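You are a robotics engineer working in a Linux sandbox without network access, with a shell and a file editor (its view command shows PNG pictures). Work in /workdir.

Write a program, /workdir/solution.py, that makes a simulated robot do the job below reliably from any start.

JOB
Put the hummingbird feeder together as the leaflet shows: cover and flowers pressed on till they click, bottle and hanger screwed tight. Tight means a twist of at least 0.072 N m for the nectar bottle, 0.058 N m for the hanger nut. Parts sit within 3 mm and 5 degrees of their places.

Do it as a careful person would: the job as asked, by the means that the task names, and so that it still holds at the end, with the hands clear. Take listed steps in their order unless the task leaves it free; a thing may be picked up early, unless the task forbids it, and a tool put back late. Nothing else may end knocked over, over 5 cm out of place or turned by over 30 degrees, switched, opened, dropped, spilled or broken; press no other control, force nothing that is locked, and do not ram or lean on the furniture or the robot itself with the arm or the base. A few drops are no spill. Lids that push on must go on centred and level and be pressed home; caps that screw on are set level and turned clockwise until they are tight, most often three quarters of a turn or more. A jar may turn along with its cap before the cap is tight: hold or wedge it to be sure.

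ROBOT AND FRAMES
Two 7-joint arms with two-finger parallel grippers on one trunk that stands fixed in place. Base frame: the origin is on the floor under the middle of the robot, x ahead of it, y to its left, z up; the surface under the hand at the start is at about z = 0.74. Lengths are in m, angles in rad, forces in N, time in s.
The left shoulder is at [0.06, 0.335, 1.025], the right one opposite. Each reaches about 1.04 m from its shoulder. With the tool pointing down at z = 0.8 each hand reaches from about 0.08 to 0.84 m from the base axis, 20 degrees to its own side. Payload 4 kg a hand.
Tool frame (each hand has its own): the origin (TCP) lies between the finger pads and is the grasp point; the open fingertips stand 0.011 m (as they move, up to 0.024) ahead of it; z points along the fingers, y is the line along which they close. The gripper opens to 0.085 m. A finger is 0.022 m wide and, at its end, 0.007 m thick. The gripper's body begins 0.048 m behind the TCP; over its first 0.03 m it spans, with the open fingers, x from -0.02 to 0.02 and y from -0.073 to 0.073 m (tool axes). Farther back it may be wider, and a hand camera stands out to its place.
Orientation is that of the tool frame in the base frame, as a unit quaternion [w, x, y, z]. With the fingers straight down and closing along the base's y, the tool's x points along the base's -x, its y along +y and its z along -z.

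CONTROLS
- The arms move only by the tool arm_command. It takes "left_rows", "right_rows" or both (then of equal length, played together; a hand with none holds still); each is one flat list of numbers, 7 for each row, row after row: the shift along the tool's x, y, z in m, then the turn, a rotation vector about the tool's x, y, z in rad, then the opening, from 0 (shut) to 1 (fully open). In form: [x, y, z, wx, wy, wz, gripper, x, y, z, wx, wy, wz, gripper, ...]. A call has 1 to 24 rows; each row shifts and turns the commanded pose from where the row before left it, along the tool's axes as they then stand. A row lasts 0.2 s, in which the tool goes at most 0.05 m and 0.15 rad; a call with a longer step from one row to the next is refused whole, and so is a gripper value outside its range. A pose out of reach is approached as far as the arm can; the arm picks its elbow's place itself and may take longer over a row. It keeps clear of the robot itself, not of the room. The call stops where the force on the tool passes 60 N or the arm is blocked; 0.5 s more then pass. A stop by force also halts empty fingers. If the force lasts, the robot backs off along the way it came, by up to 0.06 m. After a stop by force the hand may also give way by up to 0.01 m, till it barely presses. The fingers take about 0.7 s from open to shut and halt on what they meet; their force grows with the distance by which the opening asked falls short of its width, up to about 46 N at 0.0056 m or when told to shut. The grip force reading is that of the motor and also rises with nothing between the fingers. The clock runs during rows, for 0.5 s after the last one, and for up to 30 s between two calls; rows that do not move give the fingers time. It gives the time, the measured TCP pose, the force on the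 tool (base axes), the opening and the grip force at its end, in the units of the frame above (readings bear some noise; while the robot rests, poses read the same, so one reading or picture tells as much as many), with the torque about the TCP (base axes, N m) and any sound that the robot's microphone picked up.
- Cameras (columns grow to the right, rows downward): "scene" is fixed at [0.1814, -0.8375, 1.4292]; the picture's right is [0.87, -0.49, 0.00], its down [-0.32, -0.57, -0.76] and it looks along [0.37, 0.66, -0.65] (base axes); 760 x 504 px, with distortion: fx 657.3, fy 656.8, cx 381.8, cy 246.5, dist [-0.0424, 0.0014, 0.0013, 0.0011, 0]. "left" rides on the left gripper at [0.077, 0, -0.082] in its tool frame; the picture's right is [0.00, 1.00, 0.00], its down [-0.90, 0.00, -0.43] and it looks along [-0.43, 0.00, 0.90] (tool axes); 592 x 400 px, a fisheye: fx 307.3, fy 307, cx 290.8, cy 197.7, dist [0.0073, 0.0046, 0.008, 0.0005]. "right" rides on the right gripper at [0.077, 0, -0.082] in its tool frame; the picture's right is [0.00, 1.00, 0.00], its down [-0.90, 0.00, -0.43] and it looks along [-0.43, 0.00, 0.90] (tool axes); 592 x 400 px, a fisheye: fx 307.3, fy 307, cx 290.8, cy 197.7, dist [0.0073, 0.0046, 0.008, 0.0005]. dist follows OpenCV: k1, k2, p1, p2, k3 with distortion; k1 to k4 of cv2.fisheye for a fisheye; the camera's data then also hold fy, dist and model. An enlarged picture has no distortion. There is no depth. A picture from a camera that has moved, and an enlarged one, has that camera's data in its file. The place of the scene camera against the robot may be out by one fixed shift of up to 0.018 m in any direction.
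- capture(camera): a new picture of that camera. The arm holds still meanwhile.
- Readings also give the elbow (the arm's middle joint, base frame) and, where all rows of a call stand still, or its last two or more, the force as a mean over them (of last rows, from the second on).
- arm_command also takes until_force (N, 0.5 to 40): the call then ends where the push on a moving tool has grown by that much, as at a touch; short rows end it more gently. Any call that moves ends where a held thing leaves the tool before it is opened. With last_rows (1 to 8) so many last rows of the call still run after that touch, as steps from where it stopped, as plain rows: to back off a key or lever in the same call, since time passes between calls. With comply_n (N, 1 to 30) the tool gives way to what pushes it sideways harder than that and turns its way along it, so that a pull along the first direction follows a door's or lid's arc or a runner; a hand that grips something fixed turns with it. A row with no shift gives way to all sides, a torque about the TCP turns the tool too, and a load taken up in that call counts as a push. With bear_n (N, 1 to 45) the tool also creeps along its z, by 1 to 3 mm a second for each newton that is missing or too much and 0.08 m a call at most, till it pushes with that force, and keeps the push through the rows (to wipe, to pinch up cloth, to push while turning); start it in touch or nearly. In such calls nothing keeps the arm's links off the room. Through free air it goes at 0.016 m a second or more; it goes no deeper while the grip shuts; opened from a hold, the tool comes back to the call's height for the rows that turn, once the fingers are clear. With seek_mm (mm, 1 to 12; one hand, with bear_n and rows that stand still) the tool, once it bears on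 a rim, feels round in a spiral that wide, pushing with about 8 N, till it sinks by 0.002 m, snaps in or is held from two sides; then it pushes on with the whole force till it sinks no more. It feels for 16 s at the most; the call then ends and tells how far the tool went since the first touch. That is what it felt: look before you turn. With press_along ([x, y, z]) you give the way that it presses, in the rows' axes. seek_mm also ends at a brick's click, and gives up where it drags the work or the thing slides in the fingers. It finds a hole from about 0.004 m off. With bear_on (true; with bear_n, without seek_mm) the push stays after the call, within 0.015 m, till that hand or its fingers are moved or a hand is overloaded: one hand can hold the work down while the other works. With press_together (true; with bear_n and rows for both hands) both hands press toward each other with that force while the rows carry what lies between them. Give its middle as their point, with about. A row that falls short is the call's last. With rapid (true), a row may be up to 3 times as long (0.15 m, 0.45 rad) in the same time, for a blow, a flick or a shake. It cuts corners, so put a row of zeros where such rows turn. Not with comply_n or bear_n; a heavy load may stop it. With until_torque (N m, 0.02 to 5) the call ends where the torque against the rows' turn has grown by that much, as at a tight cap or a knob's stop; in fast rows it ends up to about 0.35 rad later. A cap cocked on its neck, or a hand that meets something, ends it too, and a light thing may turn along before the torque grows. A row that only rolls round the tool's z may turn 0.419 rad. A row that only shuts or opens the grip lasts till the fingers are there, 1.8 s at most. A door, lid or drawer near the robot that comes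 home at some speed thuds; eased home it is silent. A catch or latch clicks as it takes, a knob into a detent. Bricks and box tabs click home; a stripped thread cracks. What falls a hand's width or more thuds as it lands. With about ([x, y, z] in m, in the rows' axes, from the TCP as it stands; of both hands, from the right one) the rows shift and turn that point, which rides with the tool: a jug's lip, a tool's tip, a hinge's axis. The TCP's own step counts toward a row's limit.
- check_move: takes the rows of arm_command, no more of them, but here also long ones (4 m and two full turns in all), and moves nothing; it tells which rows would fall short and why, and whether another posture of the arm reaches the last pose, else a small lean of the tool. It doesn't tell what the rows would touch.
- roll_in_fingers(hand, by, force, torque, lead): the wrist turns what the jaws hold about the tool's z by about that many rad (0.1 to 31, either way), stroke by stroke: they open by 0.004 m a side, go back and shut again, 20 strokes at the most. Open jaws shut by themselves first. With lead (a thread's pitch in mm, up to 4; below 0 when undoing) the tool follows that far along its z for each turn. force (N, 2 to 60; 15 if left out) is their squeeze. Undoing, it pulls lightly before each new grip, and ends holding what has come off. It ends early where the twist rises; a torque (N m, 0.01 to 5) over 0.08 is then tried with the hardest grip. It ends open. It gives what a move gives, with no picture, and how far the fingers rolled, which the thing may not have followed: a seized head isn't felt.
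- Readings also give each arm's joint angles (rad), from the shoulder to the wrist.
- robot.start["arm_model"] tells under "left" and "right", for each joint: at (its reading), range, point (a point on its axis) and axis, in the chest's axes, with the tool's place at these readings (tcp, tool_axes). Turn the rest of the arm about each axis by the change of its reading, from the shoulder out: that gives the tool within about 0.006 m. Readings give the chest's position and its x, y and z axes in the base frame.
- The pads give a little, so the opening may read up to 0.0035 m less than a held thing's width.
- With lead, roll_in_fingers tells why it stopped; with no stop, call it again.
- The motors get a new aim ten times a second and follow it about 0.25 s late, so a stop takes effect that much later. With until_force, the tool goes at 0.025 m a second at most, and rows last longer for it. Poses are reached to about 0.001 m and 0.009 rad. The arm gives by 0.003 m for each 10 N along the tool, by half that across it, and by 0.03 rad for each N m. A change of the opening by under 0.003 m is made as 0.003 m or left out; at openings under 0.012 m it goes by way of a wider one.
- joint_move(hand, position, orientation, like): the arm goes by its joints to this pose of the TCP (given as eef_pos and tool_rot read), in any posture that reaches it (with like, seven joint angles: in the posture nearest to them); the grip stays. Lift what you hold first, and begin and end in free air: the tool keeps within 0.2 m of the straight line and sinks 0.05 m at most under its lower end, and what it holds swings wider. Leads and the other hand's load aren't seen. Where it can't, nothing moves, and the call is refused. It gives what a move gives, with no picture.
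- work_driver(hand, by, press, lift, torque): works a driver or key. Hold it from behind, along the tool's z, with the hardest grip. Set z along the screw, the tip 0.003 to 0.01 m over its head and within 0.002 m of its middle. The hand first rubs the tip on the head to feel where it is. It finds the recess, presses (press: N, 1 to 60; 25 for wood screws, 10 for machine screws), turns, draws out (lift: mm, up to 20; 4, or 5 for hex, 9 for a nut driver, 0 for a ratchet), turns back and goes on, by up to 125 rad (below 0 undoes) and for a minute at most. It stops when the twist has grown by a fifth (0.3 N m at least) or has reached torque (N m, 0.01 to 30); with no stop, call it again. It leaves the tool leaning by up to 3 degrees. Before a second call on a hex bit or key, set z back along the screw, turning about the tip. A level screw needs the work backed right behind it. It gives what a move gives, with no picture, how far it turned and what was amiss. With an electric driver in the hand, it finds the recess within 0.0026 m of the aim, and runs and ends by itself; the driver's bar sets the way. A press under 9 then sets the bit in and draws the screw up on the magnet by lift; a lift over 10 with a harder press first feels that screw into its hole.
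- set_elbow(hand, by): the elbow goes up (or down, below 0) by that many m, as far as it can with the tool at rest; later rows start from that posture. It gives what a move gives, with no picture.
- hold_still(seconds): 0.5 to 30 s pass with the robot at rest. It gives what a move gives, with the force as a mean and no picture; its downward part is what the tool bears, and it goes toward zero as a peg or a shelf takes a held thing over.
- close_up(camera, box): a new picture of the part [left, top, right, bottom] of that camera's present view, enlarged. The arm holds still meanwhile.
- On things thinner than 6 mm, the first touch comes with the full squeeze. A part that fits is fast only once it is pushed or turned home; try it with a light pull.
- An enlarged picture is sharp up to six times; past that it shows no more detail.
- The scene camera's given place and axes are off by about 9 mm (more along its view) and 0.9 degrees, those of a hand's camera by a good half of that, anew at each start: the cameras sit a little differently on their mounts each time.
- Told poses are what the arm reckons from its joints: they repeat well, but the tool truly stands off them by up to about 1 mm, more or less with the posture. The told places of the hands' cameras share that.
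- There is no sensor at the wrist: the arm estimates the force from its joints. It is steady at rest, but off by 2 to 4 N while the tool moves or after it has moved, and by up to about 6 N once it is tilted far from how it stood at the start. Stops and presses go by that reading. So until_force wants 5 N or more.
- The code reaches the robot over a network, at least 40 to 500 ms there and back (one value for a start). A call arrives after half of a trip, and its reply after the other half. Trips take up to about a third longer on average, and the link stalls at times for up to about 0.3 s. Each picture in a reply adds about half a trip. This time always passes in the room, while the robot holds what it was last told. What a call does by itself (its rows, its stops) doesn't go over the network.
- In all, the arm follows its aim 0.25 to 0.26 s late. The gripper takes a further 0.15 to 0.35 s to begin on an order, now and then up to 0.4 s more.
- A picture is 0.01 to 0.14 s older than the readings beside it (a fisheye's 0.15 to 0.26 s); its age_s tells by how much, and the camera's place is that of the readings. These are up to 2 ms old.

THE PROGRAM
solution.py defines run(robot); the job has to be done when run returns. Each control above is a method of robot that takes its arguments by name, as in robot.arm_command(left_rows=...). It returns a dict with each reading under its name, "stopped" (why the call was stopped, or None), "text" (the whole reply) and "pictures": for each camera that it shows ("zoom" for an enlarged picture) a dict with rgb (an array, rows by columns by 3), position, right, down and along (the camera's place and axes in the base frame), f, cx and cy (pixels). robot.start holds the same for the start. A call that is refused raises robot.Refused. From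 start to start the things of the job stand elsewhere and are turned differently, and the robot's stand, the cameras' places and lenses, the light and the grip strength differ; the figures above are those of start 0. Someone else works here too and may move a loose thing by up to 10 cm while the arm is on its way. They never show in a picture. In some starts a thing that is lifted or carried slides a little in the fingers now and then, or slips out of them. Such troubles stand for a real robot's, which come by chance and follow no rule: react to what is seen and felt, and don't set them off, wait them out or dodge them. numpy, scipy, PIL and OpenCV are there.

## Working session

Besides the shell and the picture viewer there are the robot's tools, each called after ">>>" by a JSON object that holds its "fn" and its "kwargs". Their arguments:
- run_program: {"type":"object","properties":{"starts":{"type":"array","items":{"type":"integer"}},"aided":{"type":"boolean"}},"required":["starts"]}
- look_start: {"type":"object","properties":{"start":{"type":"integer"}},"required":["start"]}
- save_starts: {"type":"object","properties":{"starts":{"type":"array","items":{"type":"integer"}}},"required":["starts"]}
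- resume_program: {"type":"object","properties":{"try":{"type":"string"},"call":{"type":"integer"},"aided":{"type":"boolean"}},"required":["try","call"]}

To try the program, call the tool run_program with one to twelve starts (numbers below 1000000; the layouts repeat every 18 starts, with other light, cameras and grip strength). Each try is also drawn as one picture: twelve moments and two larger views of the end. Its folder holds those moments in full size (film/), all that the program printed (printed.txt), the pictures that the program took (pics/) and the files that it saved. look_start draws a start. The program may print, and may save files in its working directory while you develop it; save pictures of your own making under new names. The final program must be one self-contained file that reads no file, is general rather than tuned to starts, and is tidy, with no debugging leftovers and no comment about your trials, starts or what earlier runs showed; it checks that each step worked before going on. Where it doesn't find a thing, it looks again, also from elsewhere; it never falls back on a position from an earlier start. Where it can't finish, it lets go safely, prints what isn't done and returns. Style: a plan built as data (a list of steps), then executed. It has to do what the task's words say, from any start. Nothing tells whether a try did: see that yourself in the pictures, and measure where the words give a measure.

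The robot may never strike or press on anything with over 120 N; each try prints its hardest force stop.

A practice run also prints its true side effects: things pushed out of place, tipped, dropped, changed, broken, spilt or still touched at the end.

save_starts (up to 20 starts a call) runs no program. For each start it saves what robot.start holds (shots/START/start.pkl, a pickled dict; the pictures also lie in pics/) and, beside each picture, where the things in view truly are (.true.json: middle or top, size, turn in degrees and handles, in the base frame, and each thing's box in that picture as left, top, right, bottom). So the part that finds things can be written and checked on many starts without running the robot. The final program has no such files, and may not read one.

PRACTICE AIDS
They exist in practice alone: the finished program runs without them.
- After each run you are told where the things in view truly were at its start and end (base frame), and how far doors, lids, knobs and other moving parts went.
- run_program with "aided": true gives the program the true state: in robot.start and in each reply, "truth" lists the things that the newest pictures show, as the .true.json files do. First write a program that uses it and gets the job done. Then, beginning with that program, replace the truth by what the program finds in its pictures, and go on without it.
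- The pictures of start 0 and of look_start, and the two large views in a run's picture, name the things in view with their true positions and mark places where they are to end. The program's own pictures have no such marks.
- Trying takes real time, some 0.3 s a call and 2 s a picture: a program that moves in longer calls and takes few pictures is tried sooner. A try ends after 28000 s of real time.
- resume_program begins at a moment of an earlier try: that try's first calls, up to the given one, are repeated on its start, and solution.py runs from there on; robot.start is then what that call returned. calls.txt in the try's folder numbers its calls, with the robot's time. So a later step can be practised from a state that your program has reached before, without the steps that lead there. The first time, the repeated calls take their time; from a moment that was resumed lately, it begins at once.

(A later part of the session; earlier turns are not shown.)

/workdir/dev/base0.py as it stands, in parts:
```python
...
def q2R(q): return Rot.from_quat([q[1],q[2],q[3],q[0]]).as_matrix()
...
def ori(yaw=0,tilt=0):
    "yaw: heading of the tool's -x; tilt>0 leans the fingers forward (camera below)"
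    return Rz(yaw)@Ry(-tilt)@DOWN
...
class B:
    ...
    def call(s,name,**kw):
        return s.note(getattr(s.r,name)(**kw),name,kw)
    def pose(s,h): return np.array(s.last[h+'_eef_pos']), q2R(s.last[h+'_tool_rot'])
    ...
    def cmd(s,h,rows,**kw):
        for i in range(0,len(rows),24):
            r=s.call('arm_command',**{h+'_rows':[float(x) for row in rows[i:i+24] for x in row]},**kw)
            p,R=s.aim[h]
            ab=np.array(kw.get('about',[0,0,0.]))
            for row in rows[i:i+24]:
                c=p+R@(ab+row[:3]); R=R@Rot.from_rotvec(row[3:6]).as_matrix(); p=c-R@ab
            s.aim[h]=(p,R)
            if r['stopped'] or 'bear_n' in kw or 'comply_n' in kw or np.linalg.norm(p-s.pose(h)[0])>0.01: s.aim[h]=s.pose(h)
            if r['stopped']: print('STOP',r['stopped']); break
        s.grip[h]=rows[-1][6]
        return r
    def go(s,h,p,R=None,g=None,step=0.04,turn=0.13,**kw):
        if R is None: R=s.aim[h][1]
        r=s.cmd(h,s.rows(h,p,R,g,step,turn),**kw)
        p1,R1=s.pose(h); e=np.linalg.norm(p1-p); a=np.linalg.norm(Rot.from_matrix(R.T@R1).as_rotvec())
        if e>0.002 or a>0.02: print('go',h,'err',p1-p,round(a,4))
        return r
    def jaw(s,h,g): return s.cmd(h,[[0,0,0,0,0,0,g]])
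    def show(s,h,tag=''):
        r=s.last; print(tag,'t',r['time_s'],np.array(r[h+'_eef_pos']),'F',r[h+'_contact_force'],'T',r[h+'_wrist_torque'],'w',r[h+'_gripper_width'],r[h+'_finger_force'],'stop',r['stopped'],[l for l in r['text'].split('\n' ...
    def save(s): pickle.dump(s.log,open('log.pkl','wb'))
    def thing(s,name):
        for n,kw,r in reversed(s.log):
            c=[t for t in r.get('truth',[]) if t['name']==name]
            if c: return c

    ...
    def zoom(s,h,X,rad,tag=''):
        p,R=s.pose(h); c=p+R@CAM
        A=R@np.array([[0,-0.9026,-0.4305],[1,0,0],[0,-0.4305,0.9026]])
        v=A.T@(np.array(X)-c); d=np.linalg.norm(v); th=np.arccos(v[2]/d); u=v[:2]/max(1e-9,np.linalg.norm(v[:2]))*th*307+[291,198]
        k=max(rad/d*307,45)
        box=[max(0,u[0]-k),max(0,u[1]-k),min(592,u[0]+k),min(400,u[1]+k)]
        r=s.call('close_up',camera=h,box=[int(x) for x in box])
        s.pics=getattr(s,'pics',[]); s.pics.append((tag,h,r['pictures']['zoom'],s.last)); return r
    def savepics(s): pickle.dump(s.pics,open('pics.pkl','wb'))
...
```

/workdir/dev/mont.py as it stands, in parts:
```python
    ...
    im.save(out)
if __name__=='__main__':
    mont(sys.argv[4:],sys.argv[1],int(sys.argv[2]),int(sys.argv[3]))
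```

View /tmp/m.png

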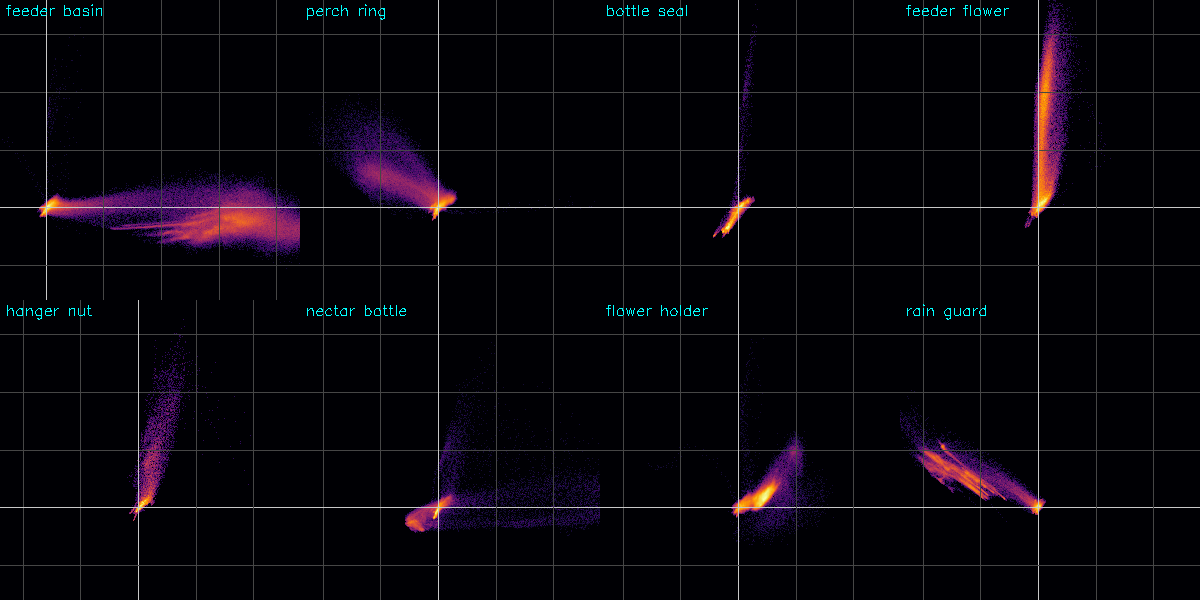

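```bash
cd /workdir; python3 - <<'EOF'
import pickle,numpy as np
np.set_printoptions(precision=4,suppress=True,linewidth=150)
for s in (0,1,2,3,7,11):
    st=pickle.load(open(f'shots/{s}/start.pkl','rb'))
    for h in('left','right'):
        p=st['pictures'][h]; A=np.array([p['right'],p['down'],p['along']]).T
        C=np.array(st['chest axes']).T
        T=C@np.array(st['arm_model'][h]['tool_axes']).T
        print(s,h,T.T@(p['position']-np.array(st[h+'_eef_pos'])),(T.T@A).T.ravel(),p['f'],p['fy'],p['cx'],p['cy'],p['rgb'].shape)
EOF
cat > dev/v0.py <<'EOF'
import numpy as np, cv2
from scipy.spatial.transform import Rotation
from scipy.ndimage import map_coordinates, gaussian_filter1d
np.set_printoptions(precision=4, suppress=True, linewidth=160)
def turn(v): return Rotation.from_rotvec(v).as_matrix()
class View:
    def __init__(s,pic,mount=np.zeros(6),white=(0.15,-0.26)):
        s.pic=pic; s.rgb=pic['rgb'].astype(np.float32); s.white=white
        s.set(mount)
    def set(s,m):
        A=np.array([s.pic['right'],s.pic['down'],s.pic['along']]).T
        s.origin=np.array(s.pic['position'])+A@m[:3]; s.axes=A@turn(m[3:])
    def project(s,P):
        q=(P-s.origin)@s.axes
        return q[...,:2]/q[...,2:]*s.pic['f']+[s.pic['cx'],s.pic['cy']]
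    def sample(s,px):
        return cv2.remap(s.rgb,px[...,0].astype(np.float32),px[...,1].astype(np.float32),cv2.INTER_LINEAR,borderMode=cv2.BORDER_REPLICATE)
def lathe(profile,n=64,step=6.):
    pts=[]
    for a,b in zip(profile[:-1],profile[1:]):
        k=max(1,int(abs(b[1]-a[1])/step)); pts+=[np.add(a,np.subtract(b,a)*i/k) for i in range(k)]
    r,z=np.array(pts+[profile[-1]]).T/1000
    a=np.arange(n+1)*2*np.pi/n
    return np.stack([r[:,None]*np.cos(a),r[:,None]*np.sin(a),z[:,None]+0*a],-1)
def colour(rgb,kind,white):
    L=np.log(rgb+8); u=L[...,0]-L[...,1]-white[0]; v=L[...,2]-L[...,1]-white[1]
    if kind=='red': return (u>0.45)&(v>-0.35)
    if kind=='green': return (u<-0.25)&(v<0.1)
    if kind=='yellow': return (v<-0.4)&(u<0.45)&(u>-0.2)
    if kind=='white': return (v>0.1)&(u<-0.04)
    if kind=='bottle': return colour(rgb,'red',white)|colour(rgb,'yellow',white)|((u<-0.1)&(v>0.03))
def outline(view,grids,p,R):
    "index form: returns list of (grid no, i0,j0,i1,j1), normals"
    h,w=view.rgb.shape[:2]; mask=np.zeros((h,w),np.uint8); out=[]
    for g,G in enumerate(grids):
        px=view.project(G@R.T+p)
        quad=np.stack([px[:-1,:-1],px[:-1,1:],px[1:,1:],px[1:,:-1]],2)
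        d1,d2=quad[:,:,2]-quad[:,:,0],quad[:,:,3]-quad[:,:,1]
        front=(d1[...,0]*d2[...,1]-d1[...,1]*d2[...,0])<0
        for q in np.round(np.clip(quad,-2000,2000).reshape(-1,4,2)*16).astype(np.int32): cv2.fillConvexPoly(mask,q,1,shift=4)
        mid=quad.mean(2)
        fr=np.vstack([front[-1:],front])
        i,j=np.nonzero(fr[:-1]!=fr[1:]); out.append((np.stack([0*i+g,i,j,i,j+1],1),px[i,j],px[i,j+1],mid[i,j]))
        i,j=np.nonzero(front!=np.roll(front,1,1)); out.append((np.stack([0*i+g,i,j,i+1,j],1),px[i,j],px[i+1,j],mid[i,j]))
    idx,a,b,m=(np.concatenate(x) for x in zip(*out))
    t=b-a; l=np.linalg.norm(t,axis=1); n=np.stack([t[:,1],-t[:,0]],1)/np.maximum(l,1e-9)[:,None]
    c=(a+b)/2; n*=np.sign(np.sum((c-m)*n,1))[:,None]
    o=np.round(c+2.2*n).astype(int)
    ok=(l>0.5)&(o[:,0]>3)&(o[:,0]<w-4)&(o[:,1]>3)&(o[:,1]<h-4)
    ok[ok]=mask[o[ok,1],o[ok,0]]==0
    return idx[ok],n[ok]
def points(grids,idx):
    P=np.zeros((len(idx),3))
    for g,G in enumerate(grids):
        k=idx[:,0]==g; I=idx[k]; P[k]=(G[I[:,1],I[:,2]]+G[I[:,3],I[:,4]])/2
    return P
def search(view,c,n,kind,reach):
    t=np.arange(-reach-4,reach+4.01,0.5)
    prof=view.sample(c[:,None]+n[:,None]*t[None,:,None])
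    g=np.linalg.norm(gaussian_filter1d(prof,1.6,axis=1,order=1),axis=2)
    ins=colour(prof,kind,view.white)
    gate=np.zeros_like(g); gate[:,6:-6]=ins[:,:-12]&~ins[:,12:]&(prof[:,12:].max(2)>45)
    k=np.argmax(g*gate*np.exp(-0.5*(t/reach)**2),1); r=np.arange(len(c)); ok=gate[r,k]>0; k=np.clip(k,1,len(t)-2)
    a,b,d=g[r,k-1],g[r,k],g[r,k+1]
    return t[k]+np.clip(0.25*(a-d)/np.minimum(a-2*b+d,-1e-6),-0.5,0.5),ok
def fit(model,x0,sig,reaches=(40,20,10,5,3,3)):
    "model(x) -> list of (view, mount, grids, p, R, kind)"
    from scipy.optimize import least_squares
    x=np.array(x0,float); x0=x.copy(); sig=np.array(sig,float)
    for reach in reaches:
        obs=[]
        for v,m,grids,p,R,kind in model(x):
            v.set(m); idx,n=outline(v,grids,p,R); c=v.project(points(grids,idx)@R.T+p)
            t,ok=search(v,c,n,kind,reach); obs.append((idx[ok],n[ok],(c+n*t[:,None])[ok]))
        def res(y,parts=False):
            out=[]
            for (v,m,grids,p,R,kind),(idx,n,e) in zip(model(x0+y*sig),obs):
                v.set(m); out.append(np.sum((v.project(points(grids,idx)@R.T+p)-e)*n,1))
            return out if parts else np.concatenate(out+[y*0.5])
        s=least_squares(res,(x-x0)/sig,loss='soft_l1',f_scale=max(0.4,reach/8),diff_step=None,max_nfev=12); x=x0+s.x*sig
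    return x,[(len(r),round(float(np.median(r)),2),round(float(np.median(abs(r))),2)) for r in res(s.x,True)]
def draw(v,m,grids,p,R,kind):
    v.set(m); idx,n=outline(v,grids,p,R); im=v.pic['rgb'].copy()
    for c in v.project(points(grids,idx)@R.T+p): cv2.circle(im,tuple(np.round(c*16).astype(int)),24,(0,255,255),-1,shift=4)
    return im
EOF
cat > dev/cal0.py <<'EOF'
import sys; sys.path.insert(0,'dev')
from v0 import *
import pickle
P=pickle.load(open('runs/004_start0/pics.pkl','rb')); V=[View(p[2]) for p in P]; I=np.eye(3)
def basin(d): return [lathe([(0,0),(d[0],0),(d[0],d[1]),(d[2],d[1]),(d[2],d[3]),(0,d[3])],step=100)]
def mod(x): return [(V[i],x[:6],basin(x[9:13]),x[6:9],I,'red') for i in range(5)]+[(V[i],x[:6],[lathe([(0,0),(x[15],0),(x[15],x[16]),(0,x[16])],step=100)],np.array([x[13],x[14],x[8]]),I,'red') for i in (11,12)]
x,r=fit(mod,[0]*6+[0.565,-0.093,0.74,66,4,60,28,0.36,0.14,22,20],[0.005]*3+[0.01]*3+[0.003,0.003,0.0003,0.3,2,2,0.3,0.003,0.003,0.3,0.3])
print(x,r); np.save('/tmp/ml.npy',x[:6])
def cover(d): return [lathe([(0,d[0]),(d[1],d[0]),(d[1],d[2]),(25,d[2]),(25,32),(0,32)],step=100)]
def mod(x): return [(V[i],x[:6],cover(x[9:12]),x[6:9],I,'red') for i in range(22,27)]+[(V[i],x[:6],[lathe([(0,0),(x[14],0),(x[14],x[15]),(11,22),(11,34),(0,34)],step=100)],np.array([x[12],x[13],x[8]]),I,'green') for i in (28,29)]
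x,r=fit(mod,[0]*6+[0.59,-0.272,0.74,3,63.5,12,0.555,-0.487,56,3],[0.005]*3+[0.01]*3+[0.003,0.003,0.0003,3,0.5,3,0.003,0.003,0.3,1])
print(x,r); np.save('/tmp/mr.npy',x[:6])
EOF
time python3 dev/cal0.py
```

```text
0 left [ 0.0768  0.0004 -0.081 ] [-0.0004  1.     -0.0001 -0.903  -0.0004 -0.4296 -0.4296 -0.0001  0.903 ] 307.3 307.0 290.8 197.7 (400, 592, 3)
0 right [ 0.0773  0.0007 -0.0814] [-0.0006  1.      0.     -0.903  -0.0006 -0.4298 -0.4298 -0.0003  0.903 ] 307.3 307.0 290.8 197.7 (400, 592, 3)
1 left [ 0.0769 -0.0001 -0.0809] [ 0.0005  1.     -0.0004 -0.9034  0.0003 -0.4288 -0.4288  0.0007  0.9034] 307.3 307.0 290.8 197.7 (400, 592, 3)
1 right [ 0.0761 -0.0006 -0.0814] [ 0.0005  1.     -0.0003 -0.9032  0.0003 -0.4292 -0.4292  0.0005  0.9032] 307.3 307.0 290.8 197.7 (400, 592, 3)
2 left [ 0.0772 -0.0003 -0.0811] [ 0.0008  1.     -0.     -0.9032  0.0007 -0.4292 -0.4292  0.0002  0.9032] 307.3 307.0 290.8 197.7 (400, 592, 3)
2 right [ 0.0775 -0.0004 -0.0816] [ 0.0007  1.      0.     -0.9032  0.0007 -0.4292 -0.4292  0.0003  0.9032] 307.3 307.0 290.8 197.7 (400, 592, 3)
3 left [ 0.077  -0.0001 -0.0813] [ 0.0003  1.      0.001  -0.9028  0.0006 -0.4301 -0.4301 -0.0008  0.9028] 307.3 307.0 290.8 197.7 (400, 592, 3)
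3 right [ 0.0773  0.0005 -0.0816] [-0.0003  1.      0.0011 -0.9028  0.0002 -0.4301 -0.4301 -0.0011  0.9028] 307.3 307.0 290.8 197.7 (400, 592, 3)
7 left [ 0.077  -0.0002 -0.0808] [-0.0008  1.      0.001  -0.9019 -0.0004 -0.4318 -0.4318 -0.0014  0.9019] 307.3 307.0 290.8 197.7 (400, 592, 3)
7 right [ 0.0775 -0.0003 -0.0816] [-0.0008  1.      0.0013 -0.9019 -0.0002 -0.4319 -0.4319 -0.0017  0.9019] 307.3 307.0 290.8 197.7 (400, 592, 3)
11 left [ 0.0766 -0.0001 -0.0814] [-0.0005  1.      0.0003 -0.9026 -0.0003 -0.4304 -0.4304 -0.0006  0.9026] 307.3 307.0 290.8 197.7 (400, 592, 3)
11 right [ 0.0766  0.0006 -0.0814] [-0.0001  1.      0.0004 -0.9027 -0.     -0.4302 -0.4302 -0.0004  0.9027] 307.3 307.0 290.8 197.7 (400, 592, 3)
[ 0.0031 -0.0005 -0.0061 -0.0047 -0.0023 -0.0094  0.5647 -0.0933  0.74   65.8987  7.3659 60.1207 27.2114  0.3596  0.1401 22.1464 18.8538] [(64, 0.08, 0.1), (71, -0.16, 0.39), (71, 0.02, 0.33), (71, 0.08, 0.24), (73, -0.04, 0.37), (64, 0.02, 0.17), (66, -0.01, 0.23)]
[ 0.0006 -0.002  -0.0032 -0.0024  0.      0.0085  0.5904 -0.2719  0.7402 -0.8452 63.8961  9.2204  0.5538 -0.4869 55.8426  3.8089] [(64, -0.07, 0.11), (64, 0.01, 0.09), (66, 0.21, 0.66), (66, 0.11, 0.14), (66, -0.28, 0.41), (64, -0.06, 0.15), (66, 0.06, 0.17)]
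real	0m2.234s
user	0m1.815s
sys	0m0.363s
```

```bash
cd /workdir; cat > /tmp/t.py <<'EOF'
import sys; sys.path.insert(0,'dev')
from base0 import *
P=pickle.load(open('runs/004_start0/pics.pkl','rb'))
a=np.radians(25.5)
M=np.array([[0,-np.cos(a),-np.sin(a)],[1,0,0],[0,-np.sin(a),np.cos(a)]])
for tag,h,p,l in P[::2]:
    A=np.array([p['right'],p['down'],p['along']]).T
    R=A@M.T
    print(tag.ljust(28),h[0],1000*R.T@(p['position']-np.array(l[h+'_eef_pos'])),1000*Rot.from_matrix(R.T@q2R(l[h+'_tool_rot'])).as_rotvec())
EOF
python3 /tmp/t.py
cat > dev/hough.py <<'EOF'
import sys; sys.path.insert(0,'dev')
from v0 import *
import pickle
P=pickle.load(open('runs/004_start0/pics.pkl','rb')); ml=np.load('/tmp/ml.npy'); mr=np.load('/tmp/mr.npy')
V=[View(p[2],ml if p[1]=='left' else mr) for p in P]
def rect(v,origin,e1,e2,x0,x1,y0,y1,s):
    "picture rectified onto the plane origin + x e1 + y e2 (mm), s px per mm, with grid"
    xs=np.arange(x0,x1,1/s); ys=np.arange(y1,y0,-1/s)
    G=np.array(origin)+(xs[None,:,None]*np.array(e1)+ys[:,None,None]*np.array(e2))/1000
    im=v.sample(v.project(G)); im=(255*(im/255)**0.7).astype(np.uint8)
    ov=im.copy()
    for x in range(int(np.ceil(x0/5))*5,int(x1),5):
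        cv2.line(ov,(int((x-x0)*s),0),(int((x-x0)*s),9999),(0,255,255) if x%10==0 else (0,120,255))
    for y in range(int(np.ceil(y0/5))*5,int(y1),5):
        cv2.line(ov,(0,int((y1-y)*s)),(9999,int((y1-y)*s)),(0,255,255) if y%10==0 else (0,120,255))
    im=cv2.addWeighted(im,0.75,ov,0.25,0)
    for x in range(int(np.ceil(x0/10))*10,int(x1),10): cv2.putText(im,str(x),(int((x-x0)*s)-6,10),0,0.33,(255,255,255))
    for y in range(int(np.ceil(y0/10))*10,int(y1),10): cv2.putText(im,str(y),(0,int((y1-y)*s)+3),0,0.33,(255,255,255))
    return im
def side(i,c,r,z0,z1,s):
    v=V[i]; d=np.array(c)-v.origin; d[2]=0; d/=np.linalg.norm(d)
    return rect(v,c,[d[1],-d[0],0],[0,0,1],-r,r,z0,z1,s)
def stack(ims,out):
    W=max(i.shape[1] for i in ims)
    cv2.imwrite(out,np.vstack([np.pad(i,((0,4),(0,W-i.shape[1]),(0,0))) for i in ims])[...,::-1])
if __name__=='__main__':
    stack([side(5,[0.5647,-0.0933,0.74],72,-8,36,8),side(27,[0.5904,-0.2719,0.74],72,-8,40,8),side(8,[0.592,0.154,0.74],92,-8,24,6.3)],'/tmp/m.png')
EOF
python3 dev/hough.py
```

```text
feeder basin 0.27 90 0       l [ 76.7454   0.3353 -81.0751] [ 0.0386 -1.6212 -0.9415]
feeder basin 0.27 0 25       l [ 77.0837   0.2215 -81.0688] [-0.9164 -0.8415 -0.8677]
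feeder basin 0.27 0 45       l [ 77.4176   0.2848 -80.9747] [ 0.8316 -1.2806 -0.5612]
perch ring 0.27 0 0          l [ 77.0788  -0.0788 -81.1036] [ 0.0784 -2.4425 -0.0342]
perch ring 0.27 0 75         l [ 77.3657  -0.0183 -81.8291] [-0.9519 -0.5519 -0.467 ]
bottle seal 0.18 -70 50      l [ 77.187   -0.0913 -80.9395] [-0.703   0.587   0.6616]
ant moat 0.18 -70 35         l [ 77.5103   0.0176 -81.1033] [-0.226  -1.3978 -0.7762]
feeder flower 0.18 -60 45    l [ 77.2368   0.081  -81.0409] [-1.9625 -0.6829  0.1156]
hanger nut 0.2 46 60         l [ 76.9721  -0.0209 -81.0295] [-1.2149 -0.7852 -1.1176]
nectar bottle 0.22 0 0       l [ 77.1518   0.1597 -81.0687] [ 0.5764 -1.4071 -0.9021]
nectar bottle 0.25 76 70     l [ 77.3983  -0.0087 -80.8226] [-1.779  -1.0107 -1.4226]
basin cover 0.22 0 0         r [ 77.4625   1.2818 -81.5738] [-1.1373 -0.3537 -0.2147]
basin cover 0.22 0 25        r [ 77.5434   0.5679 -81.7243] [-0.9368 -1.4218 -0.2996]
basin cover 0.22 0 45        r [ 76.993    0.8063 -81.6413] [ 0.8245  0.3969 -0.9564]
rain guard 0.2 0 0           r [ 76.8307   1.0329 -81.5753] [ 1.4792 -0.3085 -0.6797]
flower holder 0.25 0 0       r [ 77.1893   0.7387 -81.5516] [ 0.1147 -0.4412 -0.5173]
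```

View /tmp/m.png

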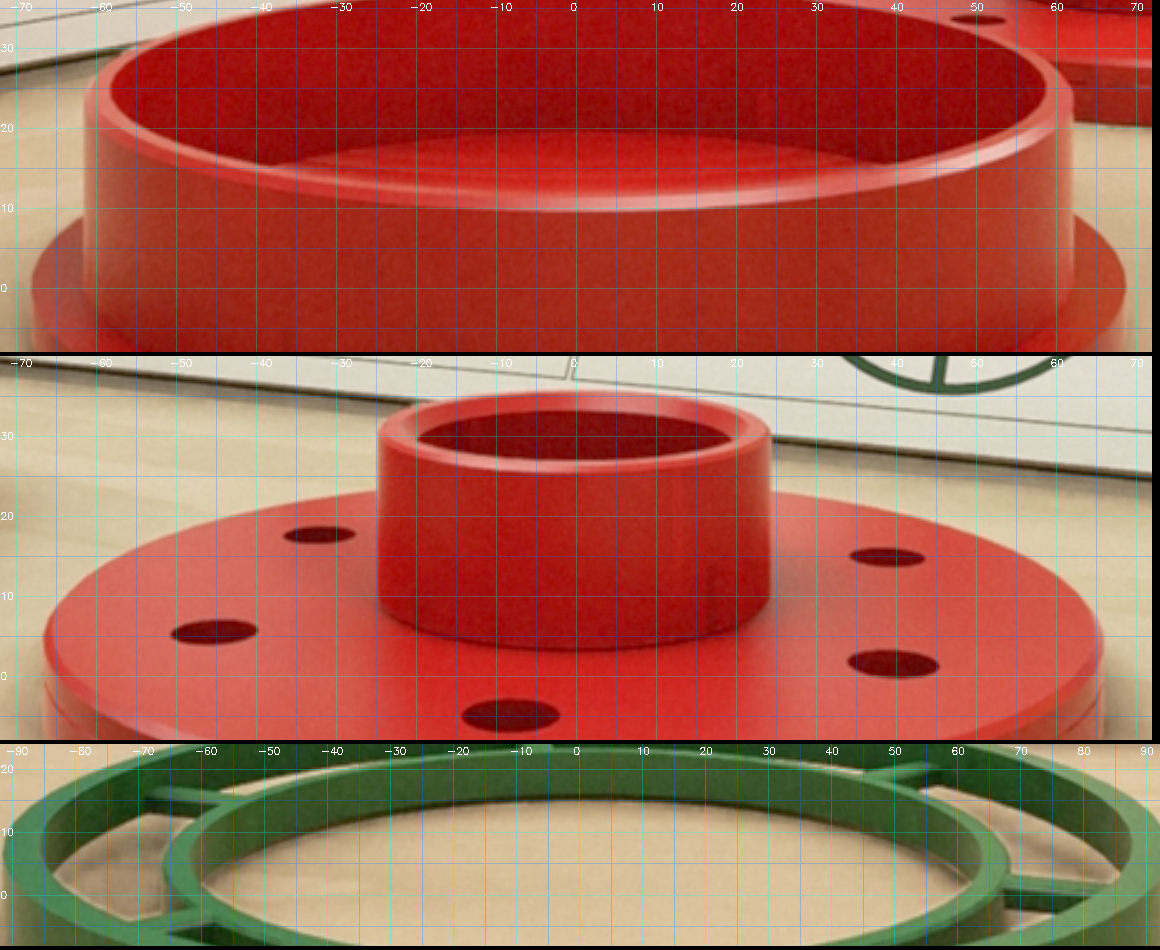

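```bash
cd /workdir; cat > dev/hough2.py <<'EOF'
import sys; sys.path.insert(0,'dev')
from hough import *
from scipy.ndimage import maximum_filter
def hough(ids,c,rmax,zmax,name,top=14):
    rs=np.arange(1.5,rmax,0.1); zs=np.arange(-2,zmax,0.2); a=np.linspace(0,2*np.pi,120,endpoint=False)
    tot=np.zeros((len(zs),len(rs)))
    for i in ids:
        v=V[i]; L=cv2.GaussianBlur(np.log(v.rgb+25),(0,0),0.8)
        gx,gy=cv2.Sobel(L,cv2.CV_32F,1,0)/8,cv2.Sobel(L,cv2.CV_32F,0,1)/8
        for k,z in enumerate(zs):
            X=np.array(c)+np.stack([rs[:,None]*np.cos(a),rs[:,None]*np.sin(a),z+0*rs[:,None]*a],-1)/1000
            px=v.project(X).astype(np.float32); t=np.roll(px,-1,1)-np.roll(px,1,1); t/=np.linalg.norm(t,axis=2,keepdims=True)
            g=cv2.remap(gx,px[...,0],px[...,1],1)*t[...,1:]-cv2.remap(gy,px[...,0],px[...,1],1)*t[...,:1]
            tot[k]+=np.sqrt(np.minimum(np.linalg.norm(g,axis=2),0.12)).mean(1)
    m=(tot==maximum_filter(tot,(13,9))); k,j=np.nonzero(m); o=np.argsort(-tot[k,j])[:top]
    print(name,' '.join(f"({rs[j[q]]:.1f},{zs[k[q]]:.1f}:{tot[k[q],j[q]]/len(ids)*100:.0f})" for q in o))
I=np.eye(3)
def loc(ids,prof,c,kind):
    g=[lathe(p,step=100) for p in prof]
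    x,r=fit(lambda x:[(V[i],ml if P[i][1]=='left' else mr,g,x,I,kind) for i in ids],c,[0.003,0.003,0.0001]); print(x,r); return x
hough(range(6),[0.5647,-0.0933,0.74],70,32,'basin')
hough(range(22,28),[0.5904,-0.2719,0.7402],67,36,'cover')
hough((28,29),[0.5538,-0.4869,0.7402],58,38,'guard',8)
hough((11,12),[0.3596,0.1401,0.74],24,24,'moat',8)
c=loc((6,7,8),[[(81,5),(87,5),(87,15),(81,15),(81,5)],[(61,0),(66,0),(66,10),(61,10),(61,0)]],[0.592,0.154,0.74],'green')
hough((6,7,8),c,90,18,'ring')
c=loc((9,10),[[(12,0),(19,0),(19,8),(12,8),(12,0)]],[0.348,0.043,0.74],'white')
hough((9,10),c,21,12,'seal',6)
# plan views
ex,ey,ez=np.eye(3)
a=np.radians(76+90); ax=np.array([np.cos(a),np.sin(a),0])
b=np.radians(-44+180); bx=np.array([np.cos(b),np.sin(b),0])
ims=[rect(V[19],[0.389,0.348,0.769],-ax,np.cross(ez,-ax),-92,92,-35,35,6),
 np.hstack([rect(V[13],[0.421,-0.021,0.762],ex,ey,-16,16,-16,16,11),side(14,[0.421,-0.021,0.74],16,-4,28,11),rect(V[15],[0.513,0.368,0.748],-bx,np.cross(ez,-bx),-24,24,-16,16,11)])]
stack(ims,'/tmp/m.png')
EOF
python3 dev/hough2.py
```

```text
basin (57.0,27.8:35) (60.2,26.6:33) (59.2,27.8:30) (66.4,5.8:28) (66.5,3.2:26) (66.3,0.6:26) (62.5,20.6:24) (58.1,31.2:23) (60.7,10.6:22) (64.2,-2.0:21) (64.9,12.8:21) (57.3,5.4:21) (56.4,9.8:21) (58.8,21.4:20)
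cover (19.8,29.4:35) (64.1,9.4:34) (21.7,31.2:32) (24.6,30.6:32) (11.9,6.6:29) (11.9,10.2:29) (18.2,30.2:26) (12.8,0.6:26) (17.8,32.6:25) (24.5,25.8:25) (18.4,23.6:25) (19.1,35.8:25) (22.5,23.4:24) (25.1,25.0:24)
guard (4.0,33.8:35) (4.1,33.8:35) (4.2,33.8:35) (4.3,33.8:35) (4.4,33.8:35) (4.5,33.8:35) (4.6,33.8:35) (4.7,33.8:35)
moat (19.1,19.4:35) (19.0,19.4:35) (19.0,19.6:35) (19.1,19.6:35) (8.6,18.8:35) (8.6,19.0:35) (4.6,19.4:34) (22.1,18.8:34)
[0.5915 0.1533 0.7405] [(198, 1.49, 1.49), (234, 2.05, 2.05), (139, 1.01, 1.11)]
ring (82.1,14.2:34) (87.1,14.2:34) (61.1,9.4:34) (65.1,9.2:33) (85.9,3.4:30) (60.9,1.8:29) (63.7,-1.8:29) (82.3,5.6:29) (79.4,16.2:29) (57.4,3.0:28) (84.3,-1.0:28) (59.0,11.6:27) (80.4,11.4:26) (88.7,9.4:26)
[0.3473 0.0434 0.7393] [(128, 2.32, 2.32), (58, 0.15, 2.29)]
seal (11.9,8.4:32) (19.0,7.8:30) (19.5,1.6:27) (12.5,-0.0:24) (12.5,1.6:23) (11.0,0.2:17)
```

View /tmp/m.png

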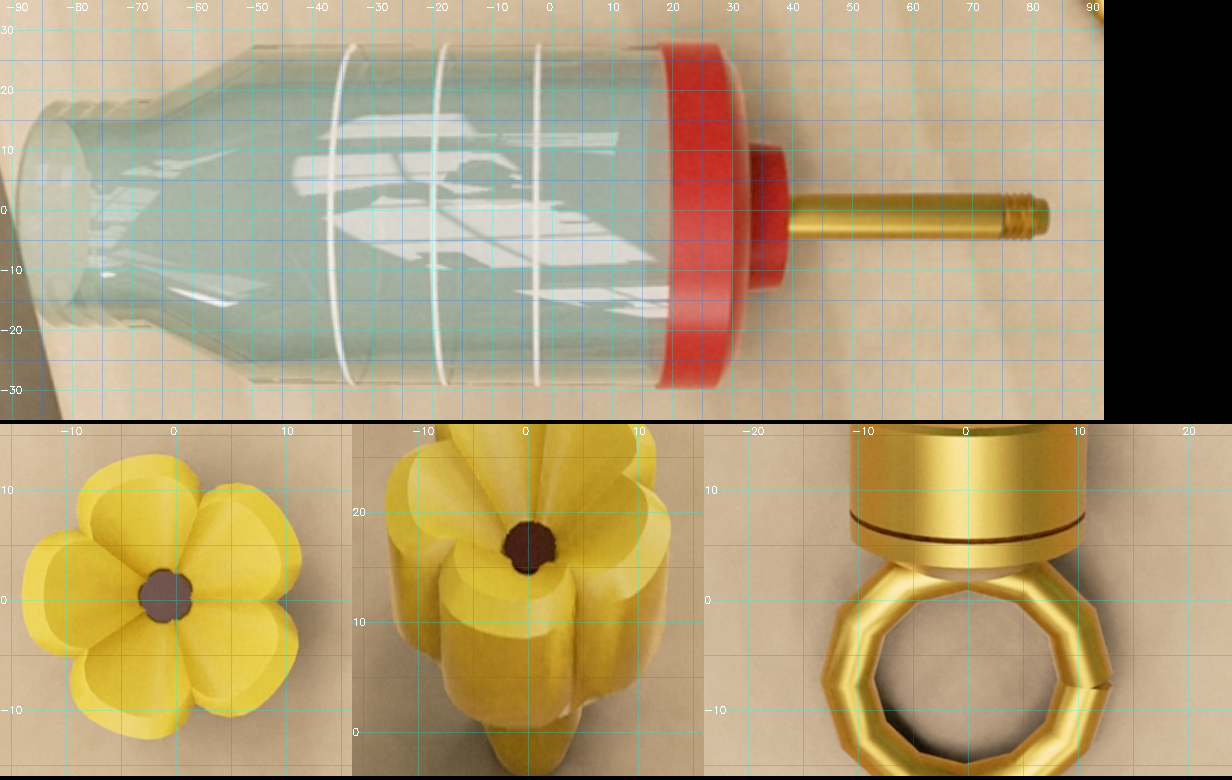

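```bash
cd /workdir && cat >> dev/base0.py <<'EOF'
def tip(w): return 0.011+np.sqrt(0.0571**2-(w/2-0.0049)**2)-0.043
def path(b,h,ws,**kw):
    rows=[];q=b.aim[h]; g=b.grip[h]
    for w in ws:
        if len(w)>2: g=w[2]
        rows+=b.rows(h,w[0],w[1],g=g,p0=np.array(q[0]),R0=q[1]); q=w
    return b.cmd(h,rows,**kw)
def fine(b,h,p,R,n=2,tol=0.0003):
    for i in range(n):
        p0,R0=b.pose(h); e=np.array(p)-p0
        if np.linalg.norm(e)<tol: break
        b.cmd(h,[[*(R0.T@e),0,0,0,b.grip[h]]])
    print('  fine',1000*(b.pose(h)[0]-p))
def tr(b,name,near=None):
    b.call('capture',camera='scene')
    c=b.thing(name)
    if near is not None: c=sorted(c,key=lambda t:np.linalg.norm(np.array(t['centre'][:2])-near[:2]))
    return c[0]
EOF
cat dev/base0.py > solution.py; cat >> solution.py <<'EOF'
def run(robot):
    b=B(robot); D=np.radians; G=lambda w:w/0.085
    b.go('right',[0.4,-0.45,1.0])
    h='left'
    for w in (0.085,0.06,0.04,0.02,0.005):
        path(b,h,[([0.45,0.2,0.79],ori(0),G(w))]); b.jaw(h,G(w)); b.show(h)
        b.go(h,[0.45,0.2,0.745],step=0.005,until_force=6); b.show(h,'touch'); print(w,'tip',b.pose(h)[0][2]-0.74,tip(w))
        b.go(h,[0.45,0.2,0.79])
    ring=tr(b,'perch ring'); bas=tr(b,'feeder basin'); c=np.array(ring['centre']); B0=np.array(bas['centre'])
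    a=D(98); off=0.0845*np.array([np.cos(a),np.sin(a),0]); R=ori(a-np.pi/2)
    g=c+off; g[2]=0.7445+tip(0.005)
    path(b,h,[([0.45,0.2,0.83],ori(0),G(0.015)),(g+[0,0,0.06],R),(g+[0,0,0.02],R)]); fine(b,h,g+[0,0,0.02],R)
    b.go(h,g,until_force=8); b.show(h,'ring down'); b.jaw(h,0); b.show(h,'ring grip')
    b.go(h,g+[0,0,0.06]); b.show(h,'lift'); print(tr(b,'perch ring')); b.call('capture',camera=h)
    t=B0+off; t[2]=g[2]+0.006
    b.go(h,t+[0,0,0.054]); b.call('capture',camera=h); b.go(h,t+[0,0,0.028]); fine(b,h,t+[0,0,0.028],R); print(tr(b,'perch ring'))
    b.go(h,t-[0,0,0.003],step=0.004,until_force=6); b.show(h,'ring placed'); print(t); b.jaw(h,G(0.014)); b.go(h,t+[0,0,0.08])
    print(tr(b,'perch ring'),b.thing('feeder basin'))
    b.go(h,[0.45,0.35,0.95],g=1)
    h='right'; R=ori(0)
    c=np.array(tr(b,'basin cover')['centre']); g=c.copy(); g[2]=0.753+tip(0.049)
    path(b,h,[(g+[0,0,0.06],R,G(0.065))]); fine(b,h,g+[0,0,0.06],R); b.go(h,g); b.jaw(h,0); b.show(h,'cover grip')
    b.go(h,g+[0,0,0.06]); print(tr(b,'basin cover')); b.call('capture',camera=h)
    t=np.array(b.thing('feeder basin')[0]['centre']); t[2]=g[2]+0.0215
    b.go(h,t+[0,0,0.04]); b.call('capture',camera=h); b.go(h,t+[0,0,0.012]); fine(b,h,t+[0,0,0.012],R)
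    b.go(h,t-[0,0,0.005],step=0.003,until_force=6); b.show(h,'cover touch'); print(t,tr(b,'basin cover'))
    for f in (10,20,30,45):
        b.cmd(h,[[0,0,0,0,0,0,0]]*6,bear_n=f); b.show(h,f'bear {f}'); print(tr(b,'basin cover'))
        if 'click' in b.last['text']: break
    b.jaw(h,G(0.065)); b.go(h,t+[0,0,0.1]); cov=tr(b,'basin cover'); print(cov,b.thing('feeder basin'))
    b.zoom(h,t-[0,0,0.02],0.08,'cover on')
    b.save(); b.savepics()
EOF
```

```text
(no output)
```

>>> {"fn": "run_program", "kwargs": {"starts": [0], "aided": true}}

```text
start 0: the program ran to its end; ended at 81 s after 70 calls; force stops 0; side effects: none; picture: runs/005_start0/film.png
truly, at the start (base frame, m): feeder basin middle [0.565, -0.093, 0.754], turned 106.0 degrees; perch ring middle [0.592, 0.154, 0.747], turned -82.0 degrees; bottle seal middle [0.348, 0.043, 0.744], turned 19.0 degrees; rain guard middle [0.555, -0.487, 0.757], turned 106.0 degrees; ant moat middle [0.36, 0.14, 0.75], turned -116.0 degrees; basin cover middle [0.59, -0.272, 0.756], turned -98.0 degrees; feeder flower middle [0.421, -0.021, 0.751], turned -92.0 degrees; feeder flower middle [0.332, -0.085, 0.751], turned -121.0 degrees; feeder flower middle [0.335, -0.404, 0.751], turned -162.0 degrees; feeder flower middle [0.443, -0.129, 0.751], turned 30.0 degrees; feeder flower middle [0.373, -0.132, 0.751], turned 9.0 degrees; feeder flower middle [0.45, -0.075, 0.751], turned -143.0 degrees; nectar bottle middle [0.389, 0.348, 0.769], turned 166.0 degrees; hanger nut middle [0.513, 0.368, 0.748], turned -44.0 degrees; flower holder middle [0.435, -0.295, 0.749], turned -90.0 degrees; leaflet middle [0.81, -0.142, 0.873], turned -88.0 degrees
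truly, at the end (base frame, m): feeder basin middle [0.567, -0.091, 0.754], turned 105.0 degrees; perch ring middle [0.568, -0.091, 0.753], turned -82.0 degrees; bottle seal middle [0.348, 0.043, 0.744], turned 19.0 degrees; rain guard middle [0.555, -0.487, 0.757], turned 106.0 degrees; ant moat middle [0.36, 0.14, 0.75], turned -116.0 degrees; basin cover middle [0.567, -0.091, 0.777], turned -99.0 degrees; feeder flower middle [0.421, -0.021, 0.751], turned -92.0 degrees; feeder flower middle [0.332, -0.085, 0.751], turned -121.0 degrees; feeder flower middle [0.335, -0.404, 0.751], turned -162.0 degrees; feeder flower middle [0.443, -0.129, 0.751], turned 30.0 degrees; feeder flower middle [0.373, -0.132, 0.751], turned 9.0 degrees; feeder flower middle [0.45, -0.075, 0.751], turned -143.0 degrees; hanger nut middle [0.513, 0.368, 0.748], turned -44.0 degrees; leaflet middle [0.81, -0.142, 0.873], turned -88.0 degrees; flower holder middle [0.435, -0.295, 0.749], turned -90.0 degrees
 6 (right hand): the force on the tool changed by as much as was asked; the commanded pose now lies on the row's line, as far along as the tool got
go right err [ 0.0006 -0.0008  0.0055] 0.0028
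cover touch t 68.2 [ 0.5656 -0.0928  0.7966] F [1.4, 1.4, 0.7] T [-0.25, 0.23, -0.18] w 0.0484 45.8 stop stopped in row 6 (right hand): the force on the tool changed by as much as was asked; the commanded pose now lies on the row's line, as far along as the tool got ["right joints allow a turn about the tool's z of: [6.283, -1.047]", "stopped in row 6 (right hand): the force on the tool changed by as much as was asked; the commanded pose now lies on the row's line, as far along as the tool got"]
[ 0.565  -0.092   0.7961] {'name': 'basin cover', 'centre': [0.565, -0.092, 0.778], 'size': [0.128, 0.126, 0.032], 'yaw': -99.0, 'tilt': 0, 'foot_top_z': [0.762, 0.794]}
bear 10 t 70.2 [ 0.5658 -0.0926  0.7965] F [0.4, -0.6, 9.0] T [-0.24, 0.31, -0.17] w 0.0484 45.2 stop None ["right joints allow a turn about the tool's z of: [6.283, -1.047]"]
{'name': 'basin cover', 'centre': [0.565, -0.092, 0.778], 'size': [0.128, 0.126, 0.032], 'yaw': -99.0, 'tilt': 0, 'foot_top_z': [0.762, 0.794]}
bear 20 t 72.3 [ 0.566  -0.0925  0.7963] F [-2.4, -2.5, 18.9] T [-0.28, 0.34, -0.16] w 0.0484 45.3 stop None ["right joints allow a turn about the tool's z of: [6.283, -1.047]"]
{'name': 'basin cover', 'centre': [0.566, -0.092, 0.778], 'size': [0.128, 0.126, 0.032], 'yaw': -99.0, 'tilt': 0, 'foot_top_z': [0.762, 0.794]}
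bear 30 t 74.4 [ 0.5665 -0.0918  0.7938] F [-5.0, -2.5, 28.7] T [-0.39, 0.08, 0.06] w 0.0484 45.2 stop None ["right joints allow a turn about the tool's z of: [6.283, -1.047]", 'heard: snap']
{'name': 'basin cover', 'centre': [0.566, -0.092, 0.777], 'size': [0.128, 0.126, 0.032], 'yaw': -99.0, 'tilt': 0, 'foot_top_z': [0.761, 0.793]}
bear 45 t 76.5 [ 0.5667 -0.0916  0.7937] F [-9.4, -5.7, 44.6] T [-0.39, 0.29, 0.05] w 0.0484 44.8 stop None ["right joints allow a turn about the tool's z of: [6.283, -1.047]"]
{'name': 'basin cover', 'centre': [0.566, -0.091, 0.777], 'size': [0.128, 0.126, 0.032], 'yaw': -99.0, 'tilt': 0, 'foot_top_z': [0.761, 0.793]}
go right err [-0.0007 -0.0009 -0.0266] 0.0102
{'name': 'basin cover', 'centre': [0.567, -0.091, 0.777], 'size': [0.128, 0.126, 0.032], 'yaw': -99.0, 'tilt': 0, 'foot_top_z': [0.761, 0.793]} [{'name': 'feeder basin', 'centre': [0.567, -0.091, 0.754], 'size': [0.132, 0.132, 0.028], 'yaw': 105.0, 'tilt': 0, 'foot_top_z': [0.74, 0.768]}]
```

```bash
cd /workdir; sed -i "s/if not l.startswith(('left_','right_','time_s','chest'))/if not l.startswith(('left_','right_','time_s','chest','left joints','right joints','stopped in'))/; s/'stop',r\['stopped'\]/'stop',(r['stopped'] or '')[:70]/; s/print('STOP',r\['stopped'\]); break/break/" dev/base0.py; sed -e 's/\["\(left\|right\) joints allow[^]]*\]"//; s/the force on the tool changed.*//; s/.size.: \[[^]]*\], //g' runs/005_start0/printed.txt | cut -c1-230 | head -50;  cd runs/005_start0/pics; ls | grep -v scene | grep png
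```

```text
 t 5.7 [0.4494 0.2    0.79  ] F [-0.3, -0.9, 0.2] T [-0.03, -0.06, 0.1] w 0.0852 0.0 stop None ]
STOP stopped in row 10 (left hand): 
go left err [ 0.     -0.0004  0.0058] 0.002
touch t 8.4 [0.45   0.1996 0.7508] F [0.2, -1.7, 0.5] T [0.11, 0.04, 0.1] w 0.0852 0.1 stop stopped in row 10 (left hand): 
0.085 tip 0.010800000000000032 0.010972665730671169
 t 11.5 [0.4497 0.2006 0.7902] F [0.5, 0.0, -0.3] T [0.02, 0.13, -0.06] w 0.0604 0.0 stop None ]
STOP stopped in row 9 (left hand): 
go left err [-0.0003  0.0005  0.0136] 0.0028
touch t 13.9 [0.4497 0.2005 0.7586] F [1.1, -0.9, 0.1] T [0.01, 0.31, 0.12] w 0.0604 0.1 stop stopped in row 9 (left hand): 
0.06 tip 0.01860000000000006 0.01928742535943874
 t 17.0 [0.4503 0.2004 0.7903] F [1.8, 0.3, -0.7] T [-0.12, 0.32, -0.11] w 0.0404 0.1 stop None ]
STOP stopped in row 8 (left hand): 
go left err [0.     0.0002 0.0177] 0.0045
touch t 19.3 [0.45   0.2002 0.7627] F [-0.1, 0.4, 1.4] T [-0.05, 0.07, 0.05] w 0.0404 0.0 stop stopped in row 8 (left hand): 
0.04 tip 0.022700000000000053 0.023067231635519866
 t 22.5 [0.4501 0.2002 0.7897] F [-0.1, -0.3, -0.1] T [-0.01, 0.02, 0.0] w 0.0204 0.1 stop None ]
STOP stopped in row 8 (left hand): 
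go left err [ 0.0003 -0.0004  0.0192] 0.0045
touch t 24.7 [0.4503 0.1996 0.7642] F [-0.3, -0.2, -0.6] T [-0.07, 0.07, 0.08] w 0.0204 0.1 stop stopped in row 8 (left hand): 
0.02 tip 0.0242 0.024871785623453047
 t 27.7 [0.4503 0.2001 0.7902] F [-0.3, 0.9, -1.4] T [-0.1, 0.01, -0.06] w 0.0048 0.1 stop None ]
STOP stopped in row 8 (left hand): 
go left err [-0.0006 -0.0004  0.0193] 0.004
touch t 29.9 [0.4494 0.1996 0.7643] F [1.0, -1.2, 1.3] T [0.16, 0.19, 0.16] w 0.0048 0.0 stop stopped in row 8 (left hand): 
0.005 tip 0.02429999999999999 0.0250495398754451
  fine [ 0.2601 -0.3777 -0.2495]
ring down t 36.1 [0.5807 0.2387 0.7696] F [1.0, -0.6, 0.4] T [-0.05, 0.23, 0.23] w 0.0148 0.1 stop None ]
ring grip t 37.5 [0.5808 0.2388 0.7696] F [0.9, -0.6, 0.3] T [-0.05, 0.23, 0.23] w 0.0056 44.5 stop None ]
lift t 38.7 [0.5809 0.2385 0.8296] F [1.1, -2.0, 0.4] T [0.24, 0.11, -0.1] w 0.0056 44.0 stop None ]
{'name': 'perch ring', 'centre': [0.592, 0.155, 0.808], 'yaw': -82.0, 'tilt': 0, 'foot_top_z': [0.8, 0.815]}
  fine [ 0.1601 -0.2777  0.1505]
{'name': 'perch ring', 'centre': [0.565, -0.092, 0.782], 'yaw': -82.0, 'tilt': 0, 'foot_top_z': [0.774, 0.789]}
go left err [0.0007 0.0004 0.0027] 0.0041
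ring placed t 46.5 [ 0.5539 -0.0089  0.7752] F [0.7, 0.3, 3.6] T [-0.04, 0.33, 0.06] w 0.0056 43.9 stop None ]
[ 0.5532 -0.0093  0.7755]
{'name': 'perch ring', 'centre': [0.566, -0.092, 0.753], 'yaw': -82.0, 'tilt': 0, 'foot_top_z': [0.746, 0.761]} [{'name': 'feeder basin', 'centre': [0.565, -0.092, 0.754], 'yaw': 106.0, 'tilt': 0, 'foot_top_z': [0.74, 0.768]}]
  fine [ 0.4     0.6    -0.2307]
cover grip t 60.3 [ 0.5897 -0.2713  0.7744] F [0.8, 1.6, -0.7] T [-0.13, 0.11, -0.05] w 0.0484 45.4 stop None ]
{'name': 'basin cover', 'centre': [0.59, -0.271, 0.816], 'yaw': -99.0, 'tilt': 0, 'foot_top_z': [0.8, 0.832]}
  fine [ 0.2    -1.1    -0.2307]
STOP stopped in row 6 (right hand): 
go right err [ 0.0006 -0.0008  0.0055] 0.0028
cover touch t 68.2 [ 0.5656 -0.0928  0.7966] F [1.4, 1.4, 0.7] T [-0.25, 0.23, -0.18] w 0.0484 45.8 stop stopped in row 6 (right hand): 
[ 0.565  -0.092   0.7961] {'name': 'basin cover', 'centre': [0.565, -0.092, 0.778], 'yaw': -99.0, 'tilt': 0, 'foot_top_z': [0.762, 0.794]}
bear 10 t 70.2 [ 0.5658 -0.0926  0.7965] F [0.4, -0.6, 9.0] T [-0.24, 0.31, -0.17] w 0.0484 45.2 stop None ]
{'name': 'basin cover', 'centre': [0.565, -0.092, 0.778], 'yaw': -99.0, 'tilt': 0, 'foot_top_z': [0.762, 0.794]}
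bear 20 t 72.3 [ 0.566  -0.0925  0.7963] F [-2.4, -2.5, 18.9] T [-0.28, 0.34, -0.16] w 0.0484 45.3 stop None ]
{'name': 'basin cover', 'centre': [0.566, -0.092, 0.778], 'yaw': -99.0, 'tilt': 0, 'foot_top_z': [0.762, 0.794]}
bear 30 t 74.4 [ 0.5665 -0.0918  0.7938] F [-5.0, -2.5, 28.7] T [-0.39, 0.08, 0.06] w 0.0484 45.2 stop None , 'heard: snap']
{'name': 'basin cover', 'centre': [0.566, -0.092, 0.777], 'yaw': -99.0, 'tilt': 0, 'foot_top_z': [0.761, 0.793]}
000_left.png
000_right.png
037_left.png
039_left.png
060_right.png
062_right.png
080_zoom.png
```

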